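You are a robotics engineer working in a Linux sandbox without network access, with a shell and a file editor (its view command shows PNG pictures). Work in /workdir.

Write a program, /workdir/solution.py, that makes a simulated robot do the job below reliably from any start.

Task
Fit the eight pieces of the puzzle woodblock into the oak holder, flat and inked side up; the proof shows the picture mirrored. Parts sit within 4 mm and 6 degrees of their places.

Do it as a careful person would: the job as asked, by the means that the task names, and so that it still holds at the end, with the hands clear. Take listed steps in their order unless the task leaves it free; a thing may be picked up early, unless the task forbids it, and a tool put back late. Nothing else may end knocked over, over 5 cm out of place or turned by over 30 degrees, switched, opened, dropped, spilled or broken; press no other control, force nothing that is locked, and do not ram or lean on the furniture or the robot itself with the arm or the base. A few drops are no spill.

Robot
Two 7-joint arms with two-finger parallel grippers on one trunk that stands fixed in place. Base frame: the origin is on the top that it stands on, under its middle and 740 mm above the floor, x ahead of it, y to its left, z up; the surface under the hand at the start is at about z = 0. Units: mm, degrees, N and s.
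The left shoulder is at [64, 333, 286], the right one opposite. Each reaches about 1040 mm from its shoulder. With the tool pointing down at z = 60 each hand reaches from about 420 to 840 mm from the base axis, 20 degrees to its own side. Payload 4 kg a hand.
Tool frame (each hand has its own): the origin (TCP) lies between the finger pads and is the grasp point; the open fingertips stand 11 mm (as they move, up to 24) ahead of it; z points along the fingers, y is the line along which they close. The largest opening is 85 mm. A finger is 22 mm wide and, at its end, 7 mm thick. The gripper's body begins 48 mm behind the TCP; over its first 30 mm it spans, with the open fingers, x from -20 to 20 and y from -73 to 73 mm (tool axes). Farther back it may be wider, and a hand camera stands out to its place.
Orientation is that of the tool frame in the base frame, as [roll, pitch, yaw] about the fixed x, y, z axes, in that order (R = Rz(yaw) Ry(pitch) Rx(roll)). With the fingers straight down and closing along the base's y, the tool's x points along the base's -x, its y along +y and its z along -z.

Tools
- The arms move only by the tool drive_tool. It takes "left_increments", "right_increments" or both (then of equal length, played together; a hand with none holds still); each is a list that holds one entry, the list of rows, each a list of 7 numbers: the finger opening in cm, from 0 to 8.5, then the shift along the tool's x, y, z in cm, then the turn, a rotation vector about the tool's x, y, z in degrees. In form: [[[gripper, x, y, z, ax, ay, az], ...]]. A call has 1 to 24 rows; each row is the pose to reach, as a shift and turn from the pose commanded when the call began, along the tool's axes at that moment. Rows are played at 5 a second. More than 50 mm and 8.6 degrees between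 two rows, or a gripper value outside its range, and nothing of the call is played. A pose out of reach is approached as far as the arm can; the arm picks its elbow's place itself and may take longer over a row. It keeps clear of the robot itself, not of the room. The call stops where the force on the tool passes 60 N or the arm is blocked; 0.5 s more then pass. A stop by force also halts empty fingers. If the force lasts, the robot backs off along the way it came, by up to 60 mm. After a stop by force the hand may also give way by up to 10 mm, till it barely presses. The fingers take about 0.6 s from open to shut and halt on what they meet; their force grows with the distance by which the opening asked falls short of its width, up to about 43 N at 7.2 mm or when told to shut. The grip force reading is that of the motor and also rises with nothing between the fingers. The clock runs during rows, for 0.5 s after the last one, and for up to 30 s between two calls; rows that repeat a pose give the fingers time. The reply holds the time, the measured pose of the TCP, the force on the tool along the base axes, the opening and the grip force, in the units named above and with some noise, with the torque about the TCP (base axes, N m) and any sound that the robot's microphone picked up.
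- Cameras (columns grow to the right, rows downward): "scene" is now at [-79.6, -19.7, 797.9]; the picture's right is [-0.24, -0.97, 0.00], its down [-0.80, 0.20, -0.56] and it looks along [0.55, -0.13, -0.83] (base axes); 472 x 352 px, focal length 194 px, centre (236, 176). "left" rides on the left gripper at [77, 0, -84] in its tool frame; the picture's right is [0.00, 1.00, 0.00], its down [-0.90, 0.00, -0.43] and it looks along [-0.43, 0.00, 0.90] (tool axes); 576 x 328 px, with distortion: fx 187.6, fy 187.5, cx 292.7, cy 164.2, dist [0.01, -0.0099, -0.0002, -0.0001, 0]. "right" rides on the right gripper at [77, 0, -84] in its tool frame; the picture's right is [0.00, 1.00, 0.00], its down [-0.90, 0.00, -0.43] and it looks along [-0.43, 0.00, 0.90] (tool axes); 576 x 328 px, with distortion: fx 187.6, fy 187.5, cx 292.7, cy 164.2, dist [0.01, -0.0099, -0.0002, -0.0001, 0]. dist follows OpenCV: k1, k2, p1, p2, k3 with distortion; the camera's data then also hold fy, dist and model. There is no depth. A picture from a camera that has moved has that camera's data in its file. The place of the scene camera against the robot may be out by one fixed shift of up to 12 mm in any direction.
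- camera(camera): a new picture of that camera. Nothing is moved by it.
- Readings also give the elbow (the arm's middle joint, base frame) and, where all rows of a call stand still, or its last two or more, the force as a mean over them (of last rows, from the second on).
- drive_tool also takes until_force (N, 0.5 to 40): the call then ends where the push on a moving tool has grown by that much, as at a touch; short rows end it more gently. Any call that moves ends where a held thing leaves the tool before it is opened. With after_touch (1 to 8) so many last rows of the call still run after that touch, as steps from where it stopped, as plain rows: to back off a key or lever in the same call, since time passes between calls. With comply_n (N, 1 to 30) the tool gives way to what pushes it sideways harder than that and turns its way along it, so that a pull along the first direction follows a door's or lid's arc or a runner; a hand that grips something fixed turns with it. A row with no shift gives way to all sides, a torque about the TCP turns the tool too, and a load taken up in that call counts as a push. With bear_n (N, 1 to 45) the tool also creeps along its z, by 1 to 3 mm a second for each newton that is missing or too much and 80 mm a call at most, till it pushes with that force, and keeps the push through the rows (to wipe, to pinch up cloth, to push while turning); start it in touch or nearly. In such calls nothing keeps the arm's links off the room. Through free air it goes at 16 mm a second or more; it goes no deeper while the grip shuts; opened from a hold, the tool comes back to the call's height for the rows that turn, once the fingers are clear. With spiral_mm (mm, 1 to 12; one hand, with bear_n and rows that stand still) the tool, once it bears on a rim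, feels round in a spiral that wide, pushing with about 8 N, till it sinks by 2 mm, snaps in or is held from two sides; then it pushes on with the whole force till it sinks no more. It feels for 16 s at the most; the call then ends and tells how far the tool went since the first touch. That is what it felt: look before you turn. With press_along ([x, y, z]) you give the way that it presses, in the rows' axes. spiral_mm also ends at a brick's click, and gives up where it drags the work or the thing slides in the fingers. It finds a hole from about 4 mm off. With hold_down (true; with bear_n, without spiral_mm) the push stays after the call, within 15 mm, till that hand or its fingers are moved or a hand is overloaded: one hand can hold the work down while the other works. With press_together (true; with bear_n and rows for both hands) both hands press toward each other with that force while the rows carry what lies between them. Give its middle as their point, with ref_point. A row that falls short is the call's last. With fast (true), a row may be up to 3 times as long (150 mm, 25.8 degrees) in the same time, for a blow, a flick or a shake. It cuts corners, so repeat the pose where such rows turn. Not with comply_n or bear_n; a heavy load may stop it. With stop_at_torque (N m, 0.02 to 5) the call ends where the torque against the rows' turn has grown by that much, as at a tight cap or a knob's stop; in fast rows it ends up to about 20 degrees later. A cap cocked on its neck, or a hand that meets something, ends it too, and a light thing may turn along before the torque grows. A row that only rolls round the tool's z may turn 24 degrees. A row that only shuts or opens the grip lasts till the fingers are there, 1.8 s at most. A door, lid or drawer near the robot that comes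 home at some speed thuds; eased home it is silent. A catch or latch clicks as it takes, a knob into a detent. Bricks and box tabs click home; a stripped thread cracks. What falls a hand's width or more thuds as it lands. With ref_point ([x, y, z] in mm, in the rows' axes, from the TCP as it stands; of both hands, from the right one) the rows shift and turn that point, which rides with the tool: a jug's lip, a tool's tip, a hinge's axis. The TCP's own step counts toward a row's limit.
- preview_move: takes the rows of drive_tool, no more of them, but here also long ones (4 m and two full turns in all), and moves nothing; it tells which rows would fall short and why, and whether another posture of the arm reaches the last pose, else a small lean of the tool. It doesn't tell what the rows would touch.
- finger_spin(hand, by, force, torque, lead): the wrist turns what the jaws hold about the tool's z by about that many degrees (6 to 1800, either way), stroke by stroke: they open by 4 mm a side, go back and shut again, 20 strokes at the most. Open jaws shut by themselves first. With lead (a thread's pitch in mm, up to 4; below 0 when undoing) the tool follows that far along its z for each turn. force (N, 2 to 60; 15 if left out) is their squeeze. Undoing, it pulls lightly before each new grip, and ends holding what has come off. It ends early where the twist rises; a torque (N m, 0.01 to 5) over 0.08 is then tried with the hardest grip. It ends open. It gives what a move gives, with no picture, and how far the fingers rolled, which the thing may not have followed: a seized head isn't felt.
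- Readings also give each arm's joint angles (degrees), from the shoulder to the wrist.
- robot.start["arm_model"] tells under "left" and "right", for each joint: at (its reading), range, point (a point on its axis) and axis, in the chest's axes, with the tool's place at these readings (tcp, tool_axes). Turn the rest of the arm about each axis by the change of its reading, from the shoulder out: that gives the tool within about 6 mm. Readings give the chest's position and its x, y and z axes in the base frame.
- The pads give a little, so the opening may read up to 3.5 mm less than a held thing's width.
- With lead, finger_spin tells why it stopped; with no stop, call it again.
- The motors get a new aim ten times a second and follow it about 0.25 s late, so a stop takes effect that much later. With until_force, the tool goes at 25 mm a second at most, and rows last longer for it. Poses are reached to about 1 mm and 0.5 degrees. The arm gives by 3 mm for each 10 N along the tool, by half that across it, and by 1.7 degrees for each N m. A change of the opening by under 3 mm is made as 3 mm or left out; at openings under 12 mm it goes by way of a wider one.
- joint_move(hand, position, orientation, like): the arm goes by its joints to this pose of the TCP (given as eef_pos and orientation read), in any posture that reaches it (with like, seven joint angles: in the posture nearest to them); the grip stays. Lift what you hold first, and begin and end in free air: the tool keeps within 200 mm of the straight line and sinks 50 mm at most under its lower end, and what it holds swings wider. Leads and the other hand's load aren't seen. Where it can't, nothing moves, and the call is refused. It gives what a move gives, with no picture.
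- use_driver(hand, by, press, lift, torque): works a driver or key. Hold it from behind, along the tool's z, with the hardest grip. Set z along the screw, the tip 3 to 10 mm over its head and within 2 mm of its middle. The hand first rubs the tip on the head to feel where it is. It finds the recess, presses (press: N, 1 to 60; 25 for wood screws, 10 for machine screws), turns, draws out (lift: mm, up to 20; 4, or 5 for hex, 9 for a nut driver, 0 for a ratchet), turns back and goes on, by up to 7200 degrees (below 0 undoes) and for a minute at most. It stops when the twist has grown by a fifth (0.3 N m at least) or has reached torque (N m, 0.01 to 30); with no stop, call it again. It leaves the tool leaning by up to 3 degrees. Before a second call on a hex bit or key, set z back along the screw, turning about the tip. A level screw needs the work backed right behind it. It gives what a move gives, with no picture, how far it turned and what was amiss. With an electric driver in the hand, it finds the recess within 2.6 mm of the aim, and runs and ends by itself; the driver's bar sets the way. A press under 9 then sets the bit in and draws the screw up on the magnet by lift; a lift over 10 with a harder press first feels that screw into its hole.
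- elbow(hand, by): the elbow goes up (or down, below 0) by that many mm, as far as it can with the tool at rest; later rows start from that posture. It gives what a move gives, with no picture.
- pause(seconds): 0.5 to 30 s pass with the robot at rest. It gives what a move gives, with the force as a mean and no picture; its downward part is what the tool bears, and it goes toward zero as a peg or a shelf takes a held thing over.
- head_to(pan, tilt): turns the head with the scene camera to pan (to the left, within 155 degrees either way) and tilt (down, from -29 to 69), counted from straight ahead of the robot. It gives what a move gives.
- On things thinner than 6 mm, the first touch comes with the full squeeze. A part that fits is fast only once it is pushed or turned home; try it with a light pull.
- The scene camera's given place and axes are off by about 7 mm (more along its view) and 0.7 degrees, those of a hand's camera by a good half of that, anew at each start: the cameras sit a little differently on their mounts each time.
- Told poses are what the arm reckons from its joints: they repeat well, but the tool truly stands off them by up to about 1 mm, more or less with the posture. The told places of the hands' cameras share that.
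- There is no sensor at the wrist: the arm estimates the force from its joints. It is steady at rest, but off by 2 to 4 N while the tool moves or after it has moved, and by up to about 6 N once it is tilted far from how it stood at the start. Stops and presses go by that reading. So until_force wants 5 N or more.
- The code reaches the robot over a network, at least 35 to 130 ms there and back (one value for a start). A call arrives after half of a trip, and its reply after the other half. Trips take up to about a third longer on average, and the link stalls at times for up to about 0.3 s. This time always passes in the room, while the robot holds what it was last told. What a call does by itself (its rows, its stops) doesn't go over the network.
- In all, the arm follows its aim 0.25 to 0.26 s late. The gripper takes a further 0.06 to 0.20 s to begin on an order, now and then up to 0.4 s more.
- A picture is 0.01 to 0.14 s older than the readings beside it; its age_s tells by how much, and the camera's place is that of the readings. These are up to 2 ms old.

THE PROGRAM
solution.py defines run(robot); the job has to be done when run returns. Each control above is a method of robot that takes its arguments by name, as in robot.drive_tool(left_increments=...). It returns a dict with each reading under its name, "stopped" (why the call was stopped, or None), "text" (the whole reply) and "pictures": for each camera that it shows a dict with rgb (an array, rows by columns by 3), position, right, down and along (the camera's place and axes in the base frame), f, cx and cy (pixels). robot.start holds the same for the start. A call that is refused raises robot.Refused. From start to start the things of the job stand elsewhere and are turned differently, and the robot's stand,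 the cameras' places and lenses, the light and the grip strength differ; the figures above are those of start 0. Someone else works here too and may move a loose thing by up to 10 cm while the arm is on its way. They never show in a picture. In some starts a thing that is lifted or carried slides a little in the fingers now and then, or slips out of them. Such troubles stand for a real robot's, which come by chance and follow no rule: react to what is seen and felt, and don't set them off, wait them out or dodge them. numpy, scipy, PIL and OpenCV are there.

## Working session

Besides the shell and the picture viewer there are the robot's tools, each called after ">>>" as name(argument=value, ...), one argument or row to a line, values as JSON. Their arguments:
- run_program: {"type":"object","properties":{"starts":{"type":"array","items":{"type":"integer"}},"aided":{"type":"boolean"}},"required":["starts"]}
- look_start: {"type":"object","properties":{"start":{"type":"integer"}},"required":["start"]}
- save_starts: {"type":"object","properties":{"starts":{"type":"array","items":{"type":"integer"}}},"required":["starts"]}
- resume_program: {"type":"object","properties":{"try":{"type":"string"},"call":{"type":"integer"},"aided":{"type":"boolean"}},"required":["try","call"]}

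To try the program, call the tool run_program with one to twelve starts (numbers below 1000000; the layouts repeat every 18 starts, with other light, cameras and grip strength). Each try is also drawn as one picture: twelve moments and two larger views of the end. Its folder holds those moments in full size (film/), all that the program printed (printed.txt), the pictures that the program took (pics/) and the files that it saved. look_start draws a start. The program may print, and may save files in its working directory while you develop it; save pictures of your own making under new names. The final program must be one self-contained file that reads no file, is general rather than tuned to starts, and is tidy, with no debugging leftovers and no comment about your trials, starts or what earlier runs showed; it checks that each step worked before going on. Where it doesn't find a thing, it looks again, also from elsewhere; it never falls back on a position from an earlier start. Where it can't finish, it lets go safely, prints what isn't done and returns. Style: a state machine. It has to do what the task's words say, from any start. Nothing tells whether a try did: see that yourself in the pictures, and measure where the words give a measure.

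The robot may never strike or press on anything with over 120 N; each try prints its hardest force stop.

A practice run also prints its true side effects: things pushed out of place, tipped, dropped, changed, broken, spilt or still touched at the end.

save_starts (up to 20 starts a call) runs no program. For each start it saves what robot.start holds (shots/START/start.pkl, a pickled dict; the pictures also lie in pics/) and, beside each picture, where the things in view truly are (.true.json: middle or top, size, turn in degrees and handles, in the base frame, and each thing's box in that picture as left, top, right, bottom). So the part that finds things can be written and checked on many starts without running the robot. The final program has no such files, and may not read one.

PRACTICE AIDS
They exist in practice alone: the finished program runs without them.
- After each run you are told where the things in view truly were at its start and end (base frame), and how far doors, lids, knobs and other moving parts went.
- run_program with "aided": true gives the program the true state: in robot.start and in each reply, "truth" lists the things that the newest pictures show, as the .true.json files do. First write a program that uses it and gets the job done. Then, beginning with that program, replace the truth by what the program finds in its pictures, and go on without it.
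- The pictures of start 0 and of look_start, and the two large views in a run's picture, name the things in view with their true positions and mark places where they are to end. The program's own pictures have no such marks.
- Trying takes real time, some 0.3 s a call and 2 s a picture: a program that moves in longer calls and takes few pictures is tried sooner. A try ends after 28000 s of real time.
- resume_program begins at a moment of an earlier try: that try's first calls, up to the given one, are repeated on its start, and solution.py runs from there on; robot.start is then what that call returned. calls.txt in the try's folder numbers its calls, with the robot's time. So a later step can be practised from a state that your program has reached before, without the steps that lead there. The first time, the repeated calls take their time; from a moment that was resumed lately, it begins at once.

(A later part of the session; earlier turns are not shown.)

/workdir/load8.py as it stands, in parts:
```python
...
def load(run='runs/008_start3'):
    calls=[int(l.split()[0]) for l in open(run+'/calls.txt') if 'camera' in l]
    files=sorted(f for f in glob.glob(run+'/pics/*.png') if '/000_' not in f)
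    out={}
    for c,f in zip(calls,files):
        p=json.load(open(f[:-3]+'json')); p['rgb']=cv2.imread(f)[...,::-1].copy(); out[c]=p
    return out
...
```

```bash
cd /workdir; ls runs runs/009_start3 runs/009_start0; cut -c1-210 runs/009_start3/printed.txt | head -230
```

```text
runs:
002_start1
003_start3
004_start3
005_start0
006_start3
007_start3
008_start3
009_start0
009_start3

runs/009_start0:
calls.txt
film
film.png
pics
printed.txt
solution.py

runs/009_start3:
calls.txt
film
film.png
pics
printed.txt
solution.py
#0 t=0 SURVEY None 
#5 t=14 CHOOSE None 
#5 t=14 FIND red 
      #13 observe pink(424.1 -198.8 27.0 yaw -81.8 tilt 0.0)
      #13 observe pink(424.3 -199.0 27.0 yaw -81.6 tilt 0.0)
      #13 calibrate right [-0.5   2.87  3.2 ] [-0.2  -0.16 -0.03] holder (340.4 10.2 23.0 yaw -90.2 tilt 0.0)
      #15 best_fit blue n3 r12 merit 0.78 (213.5 -304.6 27.7 yaw -12.8 tilt 3.4)
      #15 best_fit blue n4 r12 merit 0.82 (215.6 -304.6 27.0 yaw -14.9 tilt 7.5)
      #15 observe red(331.0 -374.3 27.0 yaw -9.6 tilt 0.0) blue(215.6 -304.6 27.0 yaw -14.9 tilt 7.5) pink(426.2 -197.3 27.0 yaw -82.2 tilt 0.0) purple(490.5 -291.3 27.0 yaw 11.4 tilt 0.0)
#15 t=31 FIND red right
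#15 t=31 PICK red right
      #15 best_grasp cost 6.3 right lean 0 roll 0 w 39.5 at [-20.     3.66] fits True twist -1
      #17 best_fit purple n1 r5 merit 0.00 
      #17 observe red(331.0 -374.4 29.7 yaw -9.5 tilt 2.2) blue(215.2 -303.8 26.0 yaw -15.2 tilt 7.9) pink(426.0 -197.5 27.0 yaw -82.1 tilt 0.0)
      #19 feel left 0.0 z 44.6
      #23 see_held vs plan [-0.52  0.02 -0.75] [-0.08 -0.12  0.47] open 40.0
#23 t=41 CARRY red right
#25 t=46 INSERT red right
      #26 see_held vs plan [-0.39  1.08 -0.77] [-0.15 -0.13  0.31] open 40.0
      #26 see_over_holder at [-0.62  1.48  0.55] entry [3.5  3.84 0.03] clear 0.18 of 4.42 bottom 43.9..44.2 holder (340.6 10.2 23.0 yaw -90.2 tilt 0.0)
      #28 see_held vs plan [-0.46  0.62 -0.76] [-0.16 -0.11  0.38] open 40.0
      #28 see_over_holder at [4.19 3.86 0.11] entry [3.5  3.84 0.03] clear 4.80 of 4.42 bottom 37.1..37.7 holder (340.1 10.2 23.0 yaw -90.2 tilt 0.0)
      #29 feel left 0.0 z 61.1
      #30 see_held vs plan [-0.84  1.03 -0.73] [-0.13 -0.06  0.47] open 40.0
      #30 see_over_holder at [3.63 3.96 0.25] entry [3.5  3.84 0.03] clear 4.54 of 4.42 bottom 26.2..27.1 holder (340.4 10.2 23.0 yaw -90.3 tilt 0.0)
      #31 stop: stopped in row 8 (right hand): the force on the tool changed by as much as was asked; the 
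      #31 feel left 3.9 z 49.1
      #32 see_held vs plan [-0.25  0.2  -0.76] [-0.09 -0.15  0.27] open 40.0
      #32 see_over_holder at [ 4.    3.48 -0.04] entry [3.5  3.84 0.03] clear 4.45 of 4.42 bottom 14.4..14.9 holder (340.5 9.9 23.0 yaw -90.1 tilt 0.0)
      #33 seat [-0.87 -0.9   0.  ]
      #35 see_held vs plan [-0.43  0.91 -0.77] [-0.03 -0.17 -0.02] open 40.0
      #35 see_over_holder at [-0.05  0.03 -0.29] entry [3.5  3.84 0.03] clear 0.78 of 4.42 bottom 15.7..16.0 holder (340.3 10.0 23.0 yaw -90.2 tilt 0.0)
      #35 seat [-0.87 -0.9   0.  ]
      #37 see_held vs plan [-0.42  0.95 -0.78] [-0.03 -0.18 -0.03] open 40.0
      #37 see_over_holder at [-0.29 -0.14 -0.34] entry [3.5  3.84 0.03] clear 0.54 of 4.42 bottom 15.9..16.2 holder (340.4 9.8 23.0 yaw -90.1 tilt 0.0)
      #37 seat [-0.87 -0.9   0.  ]
      #39 see_held vs plan [-0.51  0.76 -0.77] [-0.04 -0.17  0.02] open 40.0
      #39 see_over_holder at [ 0.14 -0.01 -0.16] entry [3.5  3.84 0.03] clear 0.85 of 4.42 bottom 16.1..16.2 holder (340.2 10.2 23.0 yaw -90.2 tilt 0.0)
#42 t=61 VERIFY red right
      #43 in_place red False (0.6 0.2 2.7 yaw 0.3 tilt 1.6) z 33.7..36.1
      #45 in_place red True (0.3 0.1 1.3 yaw 0.1 tilt 2.0) z 32.7..34.1
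red is fitted
#45 t=65 CHOOSE red right
#45 t=65 FIND blue right
#45 t=65 PICK blue right
      #45 best_grasp cost 7.7 left lean 0 roll 0 w 23.8 at [22.   -2.91] fits True twist 67
      #55 best_fit pink n1 r5 merit 0.00 
      #55 observe teal(463.9 250.4 27.0 yaw -90.0 tilt 0.0)
      #55 best_fit yellow n1 r12 merit 0.50 (368.4 204.3 27.6 yaw 77.4 tilt 7.5)
      #55 best_fit yellow n4 r12 merit 0.51 (368.7 204.8 28.3 yaw 80.2 tilt 17.3)
      #55 best_fit pink n1 r5 merit 0.00 
      #55 observe teal(463.9 250.3 27.0 yaw -89.9 tilt 0.0)
      #55 calibrate left [-3.48  4.34 -2.59] [-0.31  0.13  0.08] holder (340.3 10.3 23.0 yaw -90.2 tilt 0.0)
      #57 observe blue(214.8 -304.2 26.3 yaw -15.4 tilt 8.9)
      #59 feel left 0.0 z 45.1
      #63 see_held vs plan [ 2.14 -0.76 -0.1 ] [ 0.02 -0.14  0.61] open 24.8
#63 t=95 CARRY blue left
#64 t=99 INSERT blue left
      #65 see_held vs plan [ 2.24 -0.57 -0.1 ] [ 0.04 -0.19  0.55] open 24.8
      #65 see_over_holder at [ 0.19 -2.16 -0.32] entry [-2.81  5.86 -0.32] clear -1.44 of 3.60 bottom 43.7..43.9 holder (340.6 10.0 23.0 yaw -90.3 tilt 0.0)
      #67 see_held vs plan [ 1.95 -0.15 -0.11] [ 0.07 -0.22  0.38] open 24.8
      #67 see_over_holder at [-2.89  5.96 -0.44] entry [-2.8   5.97 -0.31] clear 3.54 of 3.56 bottom 37.7..37.9 holder (340.7 10.3 23.0 yaw -90.3 tilt 0.0)
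      #68 feel left 0.0 z 61.1
      #69 see_held vs plan [ 2.04 -0.42 -0.13] [ 0.09 -0.35  0.25] open 24.8
      #69 see_over_holder at [-2.97  6.23 -0.51] entry [-2.8   5.92 -0.31] clear 3.79 of 3.56 bottom 26.3..26.6 holder (340.5 10.3 23.0 yaw -90.3 tilt 0.0)
      #70 feel left 0.0 z 48.9
      #71 see_held vs plan [ 1.92 -0.55 -0.11] [ 0.01 -0.23  0.99] open 24.8
      #71 best_fit oak n1 r8 merit 0.78 (340.9 9.9 23.7 yaw -90.1 tilt 0.4)
      #71 see_over_holder at [-2.69  5.93  0.05] entry [-2.82  6.29 -0.31] clear 3.23 of 3.54 bottom 13.7..13.8 holder (340.9 9.9 23.0 yaw -90.1 tilt 0.0)
      #72 seat [ 0.9 -0.9  0. ]
      #74 see_held vs plan [ 1.98 -0.68 -0.1 ] [ 0.06 -0.13  0.64] open 24.8
      #74 best_fit oak n1 r8 merit 0.83 (340.5 10.0 23.5 yaw -90.1 tilt 0.3)
      #74 see_over_holder at [ 0.49  0.74 -0.14] entry [-2.85  6.41 -0.33] clear 0.48 of 3.59 bottom 13.9..14.1 holder (340.5 10.0 23.0 yaw -90.1 tilt 0.0)
      #74 seat [ 0.9 -0.9  0. ]
      #76 see_held vs plan [ 1.89 -0.32 -0.08] [ 0.03 -0.06  0.69] open 24.8
      #76 best_fit oak n1 r8 merit 0.82 (340.7 10.0 23.4 yaw -90.1 tilt 0.3)
      #76 see_over_holder at [ 0.45 -0.58 -0.08] entry [-2.86  6.34 -0.33] clear 0.35 of 3.61 bottom 13.6..13.8 holder (340.7 10.0 23.0 yaw -90.1 tilt 0.0)
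      #76 seat [ 0.9 -0.9  0. ]
#79 t=113 VERIFY blue left
      #80 in_place blue True (0.0 -0.2 -1.2 yaw -0.2 tilt 1.3) z 29.7..31.7
      #80 in_place blue True (0.0 -0.2 -1.2 yaw -0.2 tilt 1.3) z 29.7..31.7
blue is fitted
#80 t=113 CHOOSE blue left
#80 t=113 FIND pink left
#80 t=113 PICK pink left
      #80 best_grasp cost 1.5 left lean 0 roll 0 w 52.3 at [-13.   -7.4] fits True twist -27
      #82 observe purple(488.1 -291.5 27.0 yaw 11.1 tilt 0.0) pink(424.2 -197.5 27.0 yaw -81.9 tilt 0.0)
      #84 feel left 0.0 z 39.6
      #88 see_held vs plan [-0.17 -0.07 -0.36] [-0.14 -0.03 -0.34] open 52.8
#88 t=121 CARRY pink left
#89 t=123 INSERT pink left
      #90 see_held vs plan [-0.1   0.27 -0.35] [-0.08 -0.13 -0.31] open 52.8
      #90 see_over_holder at [ 0.65 -1.39 -0.14] entry [-3.49 -3.84  0.03] clear 0.31 of 4.48 bottom 44.2..44.3 holder (340.3 10.2 23.0 yaw -90.3 tilt 0.0)
      #92 see_held vs plan [-0.36  0.17 -0.32] [-0.11 -0.05 -0.32] open 52.8
      #92 see_over_holder at [-3.18 -3.49 -0.19] entry [-3.49 -3.84  0.03] clear 4.14 of 4.48 bottom 37.8..38.0 holder (340.1 10.4 23.0 yaw -90.3 tilt 0.0)
      #93 feel left 0.0 z 56.8
      #94 see_held vs plan [-0.74  0.05 -0.32] [-0.1  -0.03 -0.36] open 52.8
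      #94 see_over_holder at [-3.48 -3.77 -0.25] entry [-3.49 -3.84  0.03] clear 4.42 of 4.48 bottom 25.5..25.8 holder (340.0 10.7 23.0 yaw -90.3 tilt 0.0)
      #95 stop: stopped in row 8 (left hand): the force on the tool changed by as much as was asked; the c
      #95 feel left 2.0 z 45.1
      #96 see_held vs plan [-0.58 -0.21 -0.3 ] [-0.12 -0.03 -0.39] open 52.8
      #96 see_over_holder at [-3.09 -3.33 -0.33] entry [-3.49 -3.84  0.03] clear 4.01 of 4.48 bottom 13.5..13.9 holder (339.8 10.6 23.0 yaw -90.3 tilt 0.0)
      #97 seat [0.9  0.92 0.01]
      #99 see_held vs plan [-0.18 -0.28 -0.31] [-0.12 -0.03 -0.4 ] open 52.8
      #99 see_over_holder at [0.17 0.53 0.07] entry [-3.49 -3.84  0.03] clear 0.52 of 4.48 bottom 14.3..14.9 holder (339.9 10.4 23.0 yaw -90.3 tilt 0.0)
      #99 seat [0.9  0.92 0.01]
      #101 see_held vs plan [-0.62 -0.02 -0.31] [-0.12 -0.01 -0.41] open 52.8
      #101 see_over_holder at [ 0.15  0.59 -0.02] entry [-3.49 -3.84  0.03] clear 0.39 of 4.48 bottom 15.1..15.3 holder (340.0 10.9 23.0 yaw -90.2 tilt 0.0)
      #101 seat [0.9  0.92 0.01]
      #103 see_held vs plan [-0.67  0.08 -0.31] [-0.13  0.01 -0.48] open 52.8
      #103 see_over_holder at [ 0.09  0.65 -0.08] entry [-3.49 -3.84  0.03] clear 0.27 of 4.48 bottom 15.1..15.2 holder (340.1 10.9 23.0 yaw -90.3 tilt 0.0)
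#106 t=138 VERIFY pink left
      #107 in_place pink True (-0.1 0.3 0.3 yaw 0.1 tilt 0.6) z 31.9..32.6
      #107 in_place pink True (-0.1 0.3 0.3 yaw 0.1 tilt 0.6) z 31.9..32.6
pink is fitted
#107 t=138 CHOOSE pink left
#107 t=138 FIND yellow left
      #109 observe teal(462.4 249.3 27.0 yaw -90.1 tilt 0.0) yellow(355.0 207.8 27.0 yaw -143.3 tilt 0.0) green(282.4 360.0 27.0 yaw -140.5 tilt 0.0)
#109 t=141 FIND yellow left
#109 t=141 PICK yellow left
      #109 best_grasp cost 0.8 left lean 0 roll 0 w 28.9 at [-9.    2.82] fits True twist -122
      #111 best_fit yellow n1 r5 merit 0.00 
      #111 observe teal(462.9 250.4 27.0 yaw -90.0 tilt 0.0) yellow(299.8 216.2 27.0 yaw -147.0 tilt 0.0) green(282.1 360.7 27.0 yaw -140.5 tilt 0.0)
#111 t=144 PICK yellow left
      #111 best_grasp cost 2.1 left lean 0 roll 0 w 28.9 at [-9.    2.82] fits True twist -123
      #113 best_fit yellow n1 r5 merit 0.29 (295.7 223.0 26.6 yaw -141.2 tilt 13.7)
      #113 best_fit teal n1 r5 merit 0.00 
      #113 observe yellow(283.3 218.2 27.0 yaw -147.3 tilt 0.0) green(283.5 360.5 27.0 yaw -140.5 tilt 0.0)
#113 t=146 PICK yellow left
      #113 best_grasp cost 2.7 left lean 0 roll 0 w 28.9 at [-9.    2.82] fits True twist -122
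      #115 best_fit teal n1 r5 merit 0.00 
      #115 observe yellow(283.8 218.3 27.0 yaw -147.3 tilt 0.0) green(283.7 360.7 27.0 yaw -140.4 tilt 0.0)
      #117 feel left 0.0 z 42.9
      #121 see_held vs plan [-0.65  0.48  0.12] [-0.11  0.06 -0.3 ] open 28.8
#121 t=154 CARRY yellow left
#122 t=156 INSERT yellow left
      #123 see_held vs plan [-0.31  0.51  0.08] [-0.12 -0.21 -0.26] open 28.8
      #123 see_over_holder at [ 1.58 -1.53 -0.94] entry [  2.45 -10.73   0.23] clear 0.32 of 2.84 bottom 43.2..43.3 holder (339.8 10.3 23.0 yaw -90.2 tilt 0.0)
      #125 see_held vs plan [-0.66  0.67  0.07] [-0.11 -0.24 -0.22] open 28.8
      #125 see_over_holder at [  1.88 -10.49   0.52] entry [  2.48 -10.46   0.2 ] clear 2.78 of 2.85 bottom 38.2..38.4 holder (339.7 10.4 23.0 yaw -90.2 tilt 0.0)
      #126 feel left 0.0 z 60.4
      #127 see_held vs plan [-0.45  0.38  0.06] [-0.11 -0.29 -0.31] open 28.8
      #127 see_over_holder at [  2.23 -10.39   0.45] entry [  2.48 -10.31   0.16] clear 3.08 of 2.84 bottom 25.9..26.2 holder (339.6 10.3 23.0 yaw -90.2 tilt 0.0)
      #128 stop: stopped in row 8 (left hand): the force on the tool changed by as much as was asked; the c
      #128 feel left 2.2 z 48.1
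      #129 see_held vs plan [-0.78  0.16  0.11] [-0.1  -0.03 -0.21] open 28.8
      #129 see_over_holder at [  2.31 -10.66   0.59] entry [  2.51 -10.07   0.09] clear 3.18 of 2.84 bottom 13.6..13.8 holder (339.6 10.7 23.0 yaw -90.3 tilt 0.0)
      #130 seat [-0.9   0.92  0.02]
      #132 see_held vs plan [-0.75  0.2   0.12] [-0.09  0.03 -0.  ] open 28.8
      #132 see_over_holder at [-1.03  0.37  0.18] entry [  2.47 -10.57   0.17] clear -0.07 of 2.83 bottom 14.3..14.4 holder (339.5 10.2 23.0 yaw -90.3 tilt 0.0)
      #132 seat [-0.9   0.92  0.02]
#135 t=169 VERIFY yellow left
      #136 in_place yellow True (-0.0 -0.1 1.5 yaw -0.1 tilt 1.0) z 32.7..34.2
      #136 in_place yellow True (-0.0 -0.1 1.5 yaw -0.1 tilt 1.0) z 32.7..34.2
yellow is fitted
#136 t=169 CHOOSE yellow left
#136 t=169 FIND orange left
      #138 best_fit teal n1 r5 merit 0.61 (461.1 248.9 26.9 yaw -90.4 tilt 3.5)
      #138 observe orange(376.6 372.4 27.0 yaw -104.8 tilt 0.0) green(281.3 359.3 27.0 yaw -140.4 tilt 0.0)
#138 t=172 FIND orange left
#138 t=172 PICK orange left
      #138 best_grasp cost 0.5 left lean 0 roll 0 w 48.8 at [-0.16  0.  ] fits True twist -23
      #140 observe teal(461.3 248.6 27.0 yaw -90.0 tilt 0.0) orange(376.4 372.8 27.0 yaw -104.9 tilt 0.0) green(280.7 359.2 27.0 yaw -140.4 tilt 0.0)
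      #142 feel left 0.0 z 41.8
      #146 see_held vs plan [ 0.71 -0.58 -0.6 ] [ 0.01 -0.15 -0.59] open 49.2
#146 t=180 CARRY orange left
#147 t=184 INSERT orange left
      #148 best_fit orange n1 r6 merit 0.74 (362.6 5.6 64.2 yaw -89.7 tilt 0.9)
      #148 best_fit orange n5 r20 merit 0.75 (363.5 5.6 65.7 yaw -89.7 tilt 1.5)
      #148 see_held vs plan [0.82 1.7  3.23] [ 0.62 -1.28  0.76] open 49.2
      #148 best_fit orange n1 r6 merit 0.75 (364.2 5.7 66.2 yaw -89.3 tilt 2.5)
      #148 best_fit orange n5 r20 merit 0.75 (363.8 5.8 65.4 yaw -89.6 tilt 2.0)
      #148 see_over_holder at [-0.08  0.89  0.96] entry [ -1.31 -10.44  -0.15] clear 0.06 of 2.51 bottom 46.5..47.9 holder (340.3 10.1 23.0 yaw -90.3 tilt 0.0)
      #150 best_fit orange n1 r6 merit 0.74 (353.9 7.2 57.1 yaw -90.4 tilt 1.4)
      #150 best_fit orange n5 r20 merit 0.75 (353.6 7.4 56.5 yaw -90.7 tilt 1.4)
      #150 see_held vs plan [0.78 1.91 3.24] [ 0.66 -1.27  0.9 ] open 49.2
      #150 best_fit orange n1 r6 merit 0.74 (354.0 7.4 56.6 yaw -90.3 tilt 1.4)
      #150 best_fit orange n5 r20 merit 0.76 (353.8 7.5 56.4 yaw -90.4 tilt 0.9)
      #150 see_over_holder at [-1.82 -9.26  0.12] entry [ -1.26 -10.35  -0.03] clear 1.80 of 2.58 bottom 37.4..37.8 holder (340.1 10.0 23.0 yaw -90.3 tilt 0.0)
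      #151 feel left 0.0 z 56.2
      #152 best_fit orange n1 r6 merit 0.81 (353.2 7.9 44.8 yaw -91.0 tilt 0.5)
      #152 best_fit orange n5 r20 merit 0.81 (353.4 7.9 45.1 yaw -91.4 tilt 0.6)
      #152 see_held vs plan [0.63 2.54 3.23] [ 0.67 -1.19  0.55] open 49.2
      #152 best_fit orange n1 r6 merit 0.81 (353.3 8.1 44.4 yaw -90.9 tilt 0.4)
      #152 best_fit orange n5 r20 merit 0.82 (353.5 8.0 44.7 yaw -91.4 tilt 0.6)
      #152 see_over_holder at [-2.34 -9.85 -0.72] entry [-1.23 -9.89 -0.4 ] clear 1.50 of 2.53 bottom 26.2..26.5 holder (340.7 10.0 23.0 yaw -90.3 tilt 0.0)
      #154 best_fit orange n1 r6 merit 0.79 (353.1 6.9 44.2 yaw -91.2 tilt 0.7)
      #154 best_fit orange n5 r20 merit 0.79 (353.0 6.8 44.1 yaw -91.8 tilt 0.8)
      #154 see_held vs plan [0.72 1.97 3.23] [ 0.67 -1.19 -0.14] open 49.2
      #154 best_fit orange n1 r6 merit 0.79 (353.1 6.9 43.8 yaw -91.2 tilt 0.7)
      #154 best_fit orange n5 r20 merit 0.79 (353.0 6.9 43.8 yaw -91.8 tilt 0.8)
      #154 see_over_holder at [-1.2  -9.26 -1.16] entry [-1.21 -9.98 -0.41] clear 2.25 of 2.54 bottom 26.0..26.2 holder (340.0 10.0 23.0 yaw -90.3 tilt 0.0)
      #155 stop: stopped in row 4 (left hand): the force on the tool changed by as much as was asked; the c
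      #155 feel left 12.2 z 53.6
      #156 best_fit orange n1 r6 merit 0.83 (353.0 6.5 42.2 yaw -91.7 tilt 0.4)
      #156 best_fit orange n5 r20 merit 0.85 (353.0 6.5 42.2 yaw -92.4 tilt 0.5)
      #156 see_held vs plan [1.   2.14 3.24] [ 0.66 -1.18 -0.58] open 49.2
      #156 best_fit orange n1 r6 merit 0.83 (353.1 6.6 41.8 yaw -91.7 tilt 0.4)
      #156 best_fit orange n5 r20 merit 0.83 (353.2 6.6 41.9 yaw -92.3 tilt 0.5)
      #156 see_over_holder at [-1.02 -9.64 -1.65] entry [ -1.29 -10.38  -0.12] clear 2.23 of 2.54 bottom 23.7..24.0 holder (340.3 9.9 23.0 yaw -90.3 tilt 0.0)
      #157 seat [0.   0.85 0.03]
      #159 best_fit orange n1 r6 merit 0.85 (363.2 5.9 43.1 yaw -88.9 tilt 1.2)
      #159 best_fit orange n5 r20 merit 0.85 (362.8 5.9 42.5 yaw -89.1 tilt 1.5)
      #159 see_held vs plan [0.46 2.3  3.21] [ 0.61 -1.2   0.6 ] open 49.2
      #159 best_fit orange n1 r6 merit 0.85 (363.5 6.1 42.9 yaw -88.9 tilt 1.2)
      #159 best_fit orange n5 r20 merit 0.85 (363.2 6.1 42.4 yaw -89.0 tilt 1.4)
      #159 see_over_holder at [-0.17  1.06  1.53] entry [-1.2  -9.96 -0.27] clear -0.35 of 2.49 bottom 25.6..25.9 holder (340.5 10.2 23.0 yaw -90.3 tilt 0.0)
      #159 seat [0.   0.68 0.03]
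      #161 best_fit orange n1 r6 merit 0.83 (363.0 4.7 42.9 yaw -90.6 tilt 1.3)
      #161 best_fit orange n5 r20 merit 0.83 (362.4 4.8 42.0 yaw -90.5 tilt 2.2)
      #161 see_held vs plan [0.57 2.03 3.22] [ 0.6  -1.22  0.18] open 49.2
      #161 best_fit orange n1 r6 merit 0.83 (363.2 4.9 42.5 yaw -90.6 tilt 1.3)
      #161 best_fit orange n5 r20 merit 0.83 (362.7 4.9 41.6 yaw -90.6 tilt 2.1)
      #161 see_over_holder at [ 0.84  0.51 -0.45] entry [-1.07 -9.53  0.19] clear -0.02 of 2.49 bottom 25.2..25.4 holder (340.7 10.0 23.0 yaw -90.3 tilt 0.0)
      #161 seat [0.11 0.44 0.04]
      #163 best_fit orange n1 r6 merit 0.82 (362.8 6.1 42.9 yaw -90.1 tilt 0.9)
      #163 best_fit orange n5 r20 merit 0.83 (362.3 6.1 42.2 yaw -90.2 tilt 1.3)
      #163 see_held vs plan [0.41 2.32 3.22] [ 0.62 -1.22  0.11] open 49.2
      #163 best_fit orange n1 r6 merit 0.81 (363.1 6.2 42.9 yaw -90.1 tilt 0.7)
      #163 best_fit orange n5 r20 merit 0.83 (362.4 6.2 41.8 yaw -89.9 tilt 1.7)
      #163 see_over_holder at [-0.37 -0.63  0.42] entry [-1.05 -9.55  0.25] clear 1.05 of 2.51 bottom 23.1..24.5 holder (340.6 10.2 23.0 yaw -90.3 tilt 0.0)
#166 t=200 VERIFY orange left
      #167 best_fit orange n1 r5 merit 0.39 (363.6 4.0 36.8 yaw -90.9 tilt 6.4)
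      #167 best_fit orange n2 r12 merit 0.38 (366.8 3.2 44.1 yaw -90.9 tilt 8.4)
VERIFY orange: the piece is not seen in the holder
#167 t=200 RECOVER orange left
#167 t=200 CHOOSE orange left
#167 t=200 FIND orange left
      #169 best_fit orange n12 r12 merit 0.58 (362.3 6.1 30.4 yaw -65.1 tilt 5.6)
      #169 best_fit orange n4 r12 merit 0.54 (363.2 6.2 33.9 yaw -65.5 tilt 9.7)
```

```bash
cd /workdir; cut -c1-200 runs/009_start3/printed.txt | sed -n 230,420p | grep -v "see_held\|best_fit orange"
```

```text
      #169 observe teal(463.3 250.0 27.0 yaw -90.0 tilt 0.0)
#169 t=201 FIND orange left
#171 t=205 FIND orange 
      #174 observe orange(366.6 11.9 28.4 yaw -26.4 tilt 10.8) purple(489.4 -292.1 27.0 yaw 11.0 tilt 0.0)
#174 t=212 FIND orange left
#174 t=212 PICK orange left
      #174 best_grasp none
PICK orange: there is no way to grasp the piece
#174 t=212 RECOVER orange left
#174 t=212 CHOOSE orange left
#174 t=212 FIND orange left
#177 t=218 FIND orange 
      #179 observe teal(463.7 249.7 27.0 yaw -89.7 tilt 0.0) orange(361.2 5.2 30.7 yaw -90.4 tilt 5.3)
#179 t=222 FIND orange left
#179 t=222 PICK orange left
      #179 best_grasp none
PICK orange: there is no way to grasp the piece
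#179 t=222 RECOVER orange left
#179 t=222 CHOOSE orange left
#179 t=222 FIND orange left
#181 t=226 FIND orange 
      #183 best_fit teal n1 r5 merit 0.84 (463.5 251.3 27.0 yaw -89.3 tilt 1.0)
      #183 best_fit teal n2 r12 merit 0.84 (463.5 252.0 26.8 yaw -89.1 tilt 1.3)
      #183 observe teal(463.6 249.9 27.0 yaw -89.7 tilt 0.0) orange(360.9 5.1 30.5 yaw -89.3 tilt 5.2)
#183 t=230 FIND orange left
#183 t=230 PICK orange left
      #183 best_grasp none
PICK orange: there is no way to grasp the piece
#183 t=230 RECOVER orange left
#183 t=230 CHOOSE orange left
#183 t=230 FIND orange left
#185 t=235 FIND orange 
      #187 best_fit teal n1 r5 merit 0.81 (464.0 251.9 27.0 yaw -89.5 tilt 0.9)
      #187 best_fit teal n2 r12 merit 0.81 (464.1 252.9 26.7 yaw -89.3 tilt 1.3)
      #187 best_fit teal n4 r12 merit 0.82 (464.6 251.6 25.4 yaw -90.1 tilt 0.6)
      #187 observe teal(464.0 250.7 27.0 yaw -89.9 tilt 0.0) orange(360.8 5.6 30.7 yaw -90.5 tilt 5.4)
#187 t=239 FIND orange left
#187 t=239 PICK orange left
      #187 best_grasp none
PICK orange: there is no way to grasp the piece
#187 t=239 RECOVER orange left
#187 t=239 CHOOSE orange left
#187 t=239 FIND orange left
#189 t=243 FIND orange 
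      #191 best_fit teal n1 r5 merit 0.82 (463.7 251.6 26.7 yaw -89.4 tilt 1.1)
      #191 best_fit teal n2 r12 merit 0.82 (463.7 250.9 27.0 yaw -89.5 tilt 0.9)
      #191 best_fit teal n4 r12 merit 0.85 (464.1 249.9 25.8 yaw -90.1 tilt 0.9)
      #191 observe teal(463.7 249.8 27.0 yaw -89.8 tilt 0.0) orange(360.7 5.2 30.4 yaw -89.6 tilt 4.7)
#191 t=247 FIND orange left
#191 t=247 PICK orange left
      #191 best_grasp none
PICK orange: there is no way to grasp the piece
#191 t=247 RECOVER orange left
#191 t=247 CHOOSE orange left
#191 t=247 FIND orange left
#193 t=252 FIND orange 
      #195 best_fit teal n1 r5 merit 0.78 (463.8 251.1 26.7 yaw -89.6 tilt 0.7)
      #195 best_fit teal n2 r12 merit 0.78 (463.8 251.2 26.8 yaw -89.6 tilt 0.8)
      #195 best_fit teal n4 r12 merit 0.81 (464.4 250.0 25.5 yaw -90.3 tilt 1.2)
      #195 observe teal(464.4 250.0 25.5 yaw -90.3 tilt 1.2) orange(361.0 5.4 30.6 yaw -88.6 tilt 4.3)
#195 t=256 FIND orange left
#195 t=256 PICK orange left
      #195 best_grasp none
PICK orange: there is no way to grasp the piece
#195 t=256 RECOVER orange left
#195 t=256 CHOOSE orange left
#195 t=256 FIND orange left
#197 t=260 FIND orange 
      #199 best_fit teal n1 r5 merit 0.80 (464.4 251.4 25.2 yaw -89.9 tilt 0.4)
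      #199 best_fit teal n2 r12 merit 0.78 (463.8 250.9 26.6 yaw -89.6 tilt 0.5)
      #199 best_fit teal n4 r12 merit 0.81 (464.5 249.7 25.0 yaw -90.4 tilt 1.6)
      #199 observe teal(464.5 249.7 25.0 yaw -90.4 tilt 1.6) orange(360.9 5.4 30.5 yaw -89.1 tilt 4.0)
#199 t=264 FIND orange left
#199 t=264 PICK orange left
      #199 best_grasp none
PICK orange: there is no way to grasp the piece
#199 t=264 RECOVER orange left
#199 t=264 CHOOSE orange left
#199 t=264 FIND green left
#199 t=264 PICK green left
      #199 best_grasp cost 12.4 left lean -10 roll 0 w 45.2 at [-7.78  4.55] fits False twist 15
      #201 observe teal(459.4 254.0 31.2 yaw -89.2 tilt 4.2) green(281.6 358.2 27.0 yaw -140.6 tilt 0.0)
      #203 feel left 0.0 z 42.2
#207 t=275 SET_ASIDE green left
      #210 stop: stopped in row 11 (left hand): the force on the tool changed by as much as was asked; the 
      #210 feel left 11.3 z 42.1
#213 t=283 CHOOSE green left
#213 t=283 FIND green left
#213 t=283 PICK green left
      #213 best_grasp cost 3.0 left lean 0 roll 0 w 45.2 at [-4.    4.55] fits True twist 37
      #215 observe teal(462.0 248.1 27.0 yaw -90.0 tilt 0.0) green(315.2 342.5 27.0 yaw -140.6 tilt 0.0)
      #217 feel left 0.0 z 42.1
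#221 t=291 CARRY green left
#223 t=296 INSERT green left
      #224 see_over_holder at [-0.31  0.36 -0.39] entry [ 2.88 -5.94  0.02] clear 0.59 of 3.56 bottom 43.1..43.5 holder (339.9 9.9 23.0 yaw -90.2 tilt 0.0)
      #226 see_over_holder at [ 2.58 -5.77  0.16] entry [ 2.89 -5.65  0.02] clear 3.56 of 3.60 bottom 37.2..37.5 holder (340.1 10.1 23.0 yaw -90.2 tilt 0.0)
      #227 feel left 0.0 z 60.4
      #228 see_over_holder at [ 2.46 -6.18  0.14] entry [ 2.89 -5.64  0.02] clear 3.44 of 3.59 bottom 26.6..26.9 holder (340.3 9.8 23.0 yaw -90.1 tilt 0.0)
      #229 stop: stopped in row 6 (left hand): the force on the tool changed by as much as was asked; the c
      #229 feel left 8.3 z 53.7
      #230 best_fit oak n1 r8 merit 0.79 (339.9 10.3 22.9 yaw -90.2 tilt 0.0)
      #230 see_over_holder at [ 2.9  -6.17  0.15] entry [ 2.88 -5.72  0.02] clear 3.88 of 3.58 bottom 20.1..20.2 holder (339.9 10.3 23.0 yaw -90.2 tilt 0.0)
      #231 seat [0.   1.38 0.  ]
      #233 best_fit oak n1 r8 merit 0.75 (340.1 10.3 23.0 yaw -90.2 tilt 0.0)
      #233 see_over_holder at [-0.1   1.17 -0.04] entry [ 2.88 -5.8   0.02] clear 0.30 of 3.57 bottom 21.5..21.7 holder (340.1 9.9 23.0 yaw -90.1 tilt 0.0)
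      #233 seat [-0.04  1.46  0.01]
#236 t=308 VERIFY green left
      #237 in_place green True (0.9 -0.8 -0.3 yaw -0.2 tilt 0.6) z 31.4..32.0
      #237 in_place green True (0.9 -0.8 -0.3 yaw -0.2 tilt 0.6) z 31.4..32.0
green is fitted
#237 t=308 CHOOSE green left
#237 t=308 FIND purple left
#237 t=308 PICK purple left
      #237 best_grasp cost 16.3 left lean 30 roll 0 w 34.1 at [-2.58  3.24] fits False twist 89
      #239 observe purple(487.8 -290.9 27.0 yaw 11.1 tilt 0.0)
      #241 feel left 0.0 z 38.7
#245 t=318 SET_ASIDE purple left
      #248 stop: stopped in row 12 (left hand): the force on the tool changed by as much as was asked; the 
      #248 feel left 10.2 z 39.3
#251 t=326 CHOOSE purple left
#251 t=326 FIND purple left
#251 t=326 PICK purple left
      #251 best_grasp cost 4.7 left lean 0 roll 0 w 34.1 at [9.   3.24] fits True twist 68
      #253 observe purple(443.7 -266.0 27.0 yaw 10.2 tilt 0.0)
      #255 feel left 0.0 z 43.2
#259 t=335 CARRY purple left
#260 t=338 INSERT purple left
      #261 best_fit oak n1 r8 merit 0.70 (340.6 10.0 22.7 yaw -90.2 tilt 0.0)
      #261 best_fit oak n1 r12 merit 0.41 (315.5 -16.9 23.0 yaw 179.9 tilt 0.0)
      #261 see_over_holder at [-1.24 -1.11 -0.82] entry [-1.65 -3.12 -3.94] clear 1.26 of 1.56 bottom 43.4..43.7 holder (340.7 10.4 23.0 yaw -90.3 tilt 0.0)
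      #262 feel left 0.0 z 61.3
      #263 best_fit oak n1 r8 merit 0.78 (340.5 10.2 23.2 yaw -90.3 tilt 0.1)
      #263 see_over_holder at [-0.7  -0.95 -0.67] entry [-1.71 -2.99 -3.49] clear 1.56 of 1.67 bottom 26.3..26.4 holder (340.5 10.2 23.0 yaw -90.3 tilt 0.0)
      #264 stop: stopped in row 6 (left hand): the force on the tool changed by as much as was asked; the c
      #264 feel left 8.7 z 54.9
      #265 best_fit oak n1 r8 merit 0.59 (340.2 9.4 22.5 yaw -90.2 tilt 0.1)
      #265 best_fit oak n1 r12 merit 0.76 (340.5 9.9 22.9 yaw -90.3 tilt 0.0)
      #265 best_fit oak n1 r12 merit 0.42 (315.0 -17.1 23.0 yaw -180.0 tilt 0.2)
      #265 see_over_holder at [-0.61 -0.99 -0.54] entry [-1.73 -3.19 -3.64] clear 1.50 of 1.66 bottom 20.1..20.2 holder (340.5 9.9 23.0 yaw -90.3 tilt 0.0)
      #266 seat [0.26 1.4  0.01]
      #268 best_fit oak n1 r8 merit 0.74 (340.4 9.5 22.4 yaw -90.2 tilt 0.1)
      #268 best_fit oak n1 r12 merit 0.78 (340.7 10.2 22.8 yaw -90.3 tilt 0.1)
      #268 see_over_holder at [ 0.08  0.52 -0.24] entry [-1.77 -2.7  -2.99] clear 0.87 of 1.73 bottom 21.1..21.5 holder (340.7 10.2 23.0 yaw -90.3 tilt 0.0)
      #268 seat [-0.01  1.62 -0.03]
      #270 best_fit oak n1 r8 merit 0.69 (340.8 9.7 22.8 yaw -90.5 tilt 0.1)
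      #270 best_fit oak n1 r12 merit 0.79 (341.3 10.3 23.1 yaw -90.8 tilt 0.2)
      #270 best_fit oak n1 r12 merit 0.47 (315.5 -16.8 23.0 yaw 179.8 tilt 0.1)
      #270 see_over_holder at [-0.07  0.49 -0.06] entry [-1.77 -2.74 -2.59] clear 1.06 of 1.73 bottom 20.5..20.8 holder (341.3 10.3 23.0 yaw -90.8 tilt 0.0)
      #270 seat [-0.07  1.69 -0.02]
      #272 best_fit oak n1 r8 merit 0.66 (340.2 10.1 22.7 yaw -90.1 tilt 0.1)
      #272 best_fit oak n1 r12 merit 0.35 (314.9 -16.5 23.0 yaw -179.5 tilt 0.2)
      #272 see_over_holder at [ 0.13  0.54 -0.16] entry [-1.67 -2.78 -3.01] clear 0.83 of 1.61 bottom 20.5..21.0 holder (340.6 10.5 23.0 yaw -90.2 tilt 0.0)
#275 t=352 VERIFY purple left
      #276 in_place purple True (-0.1 -2.1 -1.2 yaw 0.3 tilt 0.7) z 30.5..31.1
      #276 in_place purple True (-0.1 -2.1 -1.2 yaw 0.3 tilt 0.7) z 30.5..31.1
purple is fitted
#276 t=352 CHOOSE purple left
#276 t=352 FIND teal left
#276 t=352 PICK teal left
      #276 best_grasp cost 0.5 left lean 0 roll 0 w 23.7 at [-2.    1.42] fits True twist -79
      #278 observe teal(461.9 250.0 27.0 yaw -90.1 tilt 0.0)
      #280 feel left 0.0 z 45.3
#284 t=361 CARRY teal left
#285 t=364 INSERT teal left
      #286 see_over_holder at [ 0.17  0.05 -0.35] entry [ 0.1  -0.84 -0.18] clear -0.89 of -0.02 bottom 44.1..44.3 holder (340.2 10.3 23.0 yaw -90.3 tilt 0.0)
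INSERT teal: the pocket is too tight
#286 t=364 RECOVER teal left
#289 t=366 SET_ASIDE teal left
      #292 stop: stopped in row 11 (left hand): the force on the tool changed by as much as was asked; the 
      #292 feel left 11.5 z 45.3
```

```bash
cd /workdir; ls runs/009_start3/pics | head -100 | tr '\n' ' '; ls runs/009_start3/pics | wc -l; ls -la runs/009_start3; head -20 runs/009_start3/calls.txt; cat load8.py
```

```text
000_left.json 000_left.png 000_right.json 000_right.png 000_scene.json 000_scene.png 007_scene.json 007_scene.png 009_right.json 009_right.png 012_right.json 012_right.png 014_right.json 014_right.png 017_right.json 017_right.png 019_right.json 019_right.png 022_right.json 022_right.png 025_right.json 025_right.png 029_right.json 029_right.png 033_right.json 033_right.png 035_right.json 035_right.png 037_right.json 037_right.png 039_right.json 039_right.png 043_right.json 043_right.png 045_right.json 045_right.png 047_right.json 047_right.png 052_right.json 052_right.png 055_right.json 055_right.png 059_left.json 059_left.png 061_left.json 061_left.png 064_left.json 064_left.png 068_left.json 068_left.png 070_left.json 070_left.png 074_left.json 074_left.png 078_left.json 078_left.png 080_left.json 080_left.png 082_left.json 082_left.png 085_left.json 085_left.png 087_left.json 087_left.png 091_left.json 091_left.png 093_left.json 093_left.png 098_left.json 098_left.png 100_left.json 100_left.png 103_left.json 103_left.png 107_left.json 107_left.png 109_left.json 109_left.png 111_left.json 111_left.png 114_left.json 114_left.png 116_left.json 116_left.png 119_left.json 119_left.png 122_left.json 122_left.png 124_left.json 124_left.png 128_left.json 128_left.png 131_left.json 131_left.png 133_left.json 133_left.png 135_left.json 135_left.png 137_left.json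 137_left.png 326
total 1520
drwxr-xr-x  4 agent agent    4096 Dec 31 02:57 .
drwxr-xr-x 11 agent agent    4096 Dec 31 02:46 ..
-rw-r--r--  1 agent agent    9127 Jan  1  1970 calls.txt
drwxr-xr-x  2 agent agent    4096 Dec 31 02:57 film
-rw-r--r--  1 agent agent 1394470 Jan  1  1970 film.png
drwxr-xr-x  2 agent agent   12288 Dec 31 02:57 pics
-rw-r--r--  1 agent agent   36057 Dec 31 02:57 printed.txt
-rw-r--r--  1 agent agent   77961 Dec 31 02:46 solution.py
1 5.2 s drive_tool
2 7.5 s drive_tool
3 12.7 s drive_tool
4 13.7 s drive_tool
5 13.8 s camera
6 17.7 s drive_tool
7 17.8 s camera
8 21.0 s drive_tool
9 21.1 s camera
10 24.3 s drive_tool
11 24.4 s camera
12 27.8 s drive_tool
13 27.9 s camera
14 31.1 s drive_tool
15 31.2 s camera
16 34.4 s drive_tool
17 34.5 s camera
18 35.8 s drive_tool
19 37.5 s drive_tool
20 37.6 s camera
from core import *
import glob,json,pickle
def load(run='runs/008_start3'):
    calls=[int(l.split()[0]) for l in open(run+'/calls.txt') if 'camera' in l]
    files=sorted(f for f in glob.glob(run+'/pics/*.png') if '/000_' not in f)
    out={}
    for c,f in zip(calls,files):
        p=json.load(open(f[:-3]+'json')); p['rgb']=cv2.imread(f)[...,::-1].copy(); out[c]=p
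    return out
st=pickle.load(open('shots/3/start.pkl','rb'))
class R: start=st
_a=Arm(R,'right'); MOUNT=inverse(_a.pose)@View(st['pictures']['right'],_a.lens).told
def view(p,L,op=85):
    v=View(p,L,None,op); v.tool=v.told@inverse(MOUNT); return v
def draw(v,edges,box=None,k=4):
    im=cv2.resize(np.uint8(np.clip(v.rgb*1.2,0,255)),None,fx=k,fy=k,interpolation=cv2.INTER_CUBIC)
    for e in edges:
        for q,f,w,u in zip(v.project(e.body.rim()),e.found,e.weight,e.usable):
            if u: cv2.circle(im,tuple(np.int32((q+.5)*k*16-8)),16,(0,255,0),-1,cv2.LINE_AA,4)
            if w>.02: cv2.circle(im,tuple(np.int32((f+.5)*k*16-8)),int(12+w*16),(0,0,255) if w>.35 else (255,255,255),-1,cv2.LINE_AA,4)
    if box: im=im[box[1]*k:box[3]*k,box[0]*k:box[2]*k]
    return im[...,::-1]
```

View /workdir/runs/009_start3/film.png

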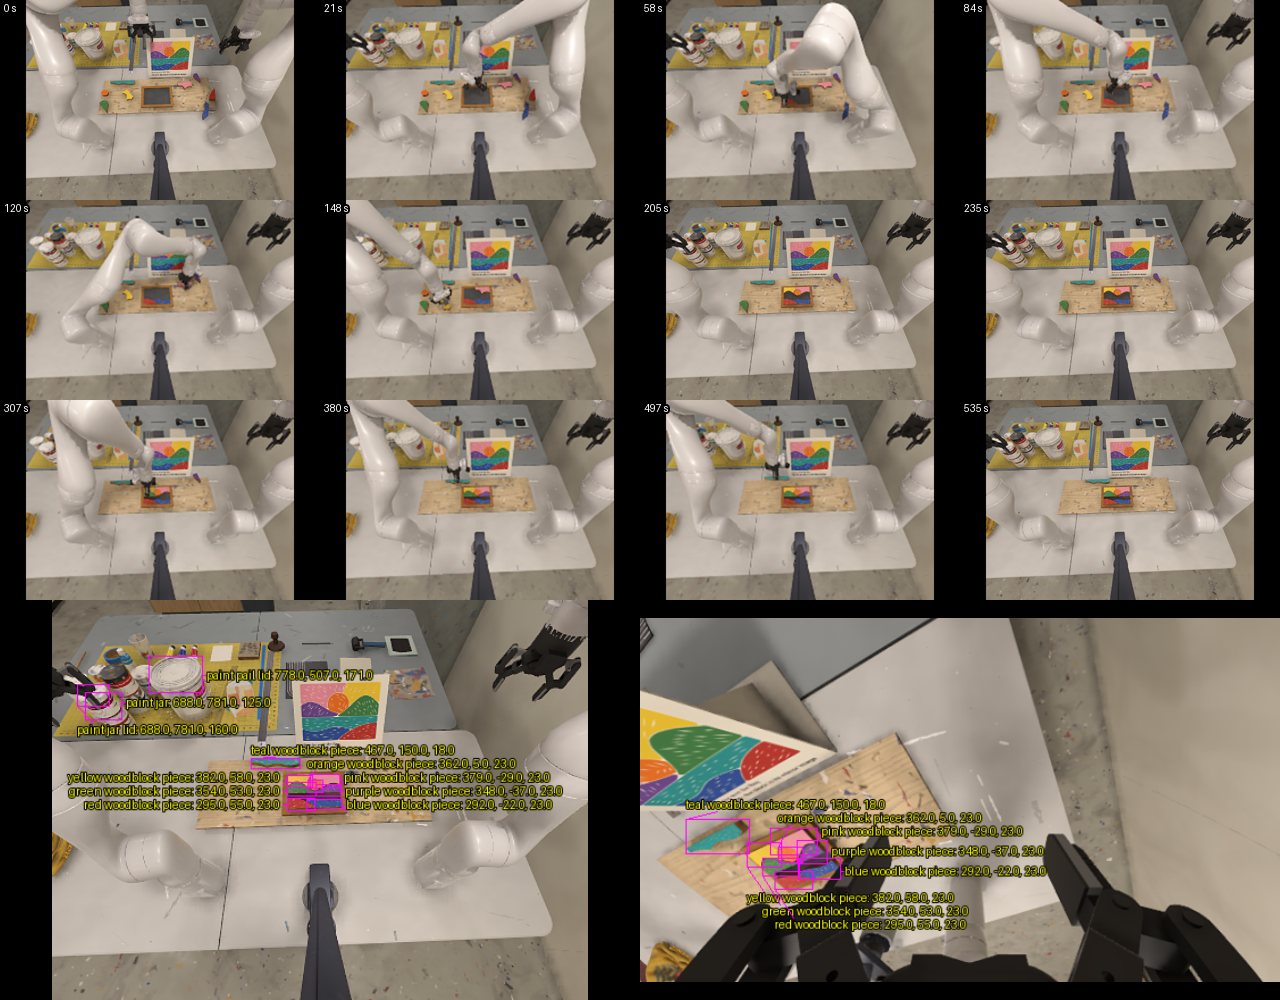

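```bash
cd /workdir; grep -c camera runs/009_start3/calls.txt; ls runs/009_start3/pics/*.png | wc -l; du -sh runs/*/pics; grep -c camera runs/009_start0/calls.txt; ls runs/009_start0/pics/*.png | wc -l;  grep -c camera runs/008_start3/calls.txt; ls runs/008_start3/pics/*.png | wc -l; cat > t1.py <<'E'
from load8 import *
P=load('runs/009_start3')
ims=[]
for c in (145,148,156,163,167,169):
    if c not in P: c+=1
    im=P[c]['rgb']; ims.append(cv2.resize(im[60:260,170:420],None,fx=2.4,fy=2.4,interpolation=cv2.INTER_CUBIC))
cv2.imwrite('v/o1.png',np.vstack([np.hstack(ims[:3]),np.hstack(ims[3:])])[...,::-1])
E
OMP_NUM_THREADS=1 python t1.py
```

```text
160
163
812K	runs/002_start1/pics
2.0M	runs/003_start3/pics
14M	runs/004_start3/pics
16M	runs/005_start0/pics
752K	runs/006_start3/pics
4.4M	runs/007_start3/pics
34M	runs/008_start3/pics
55M	runs/009_start0/pics
40M	runs/009_start3/pics
187
190
135
138
```

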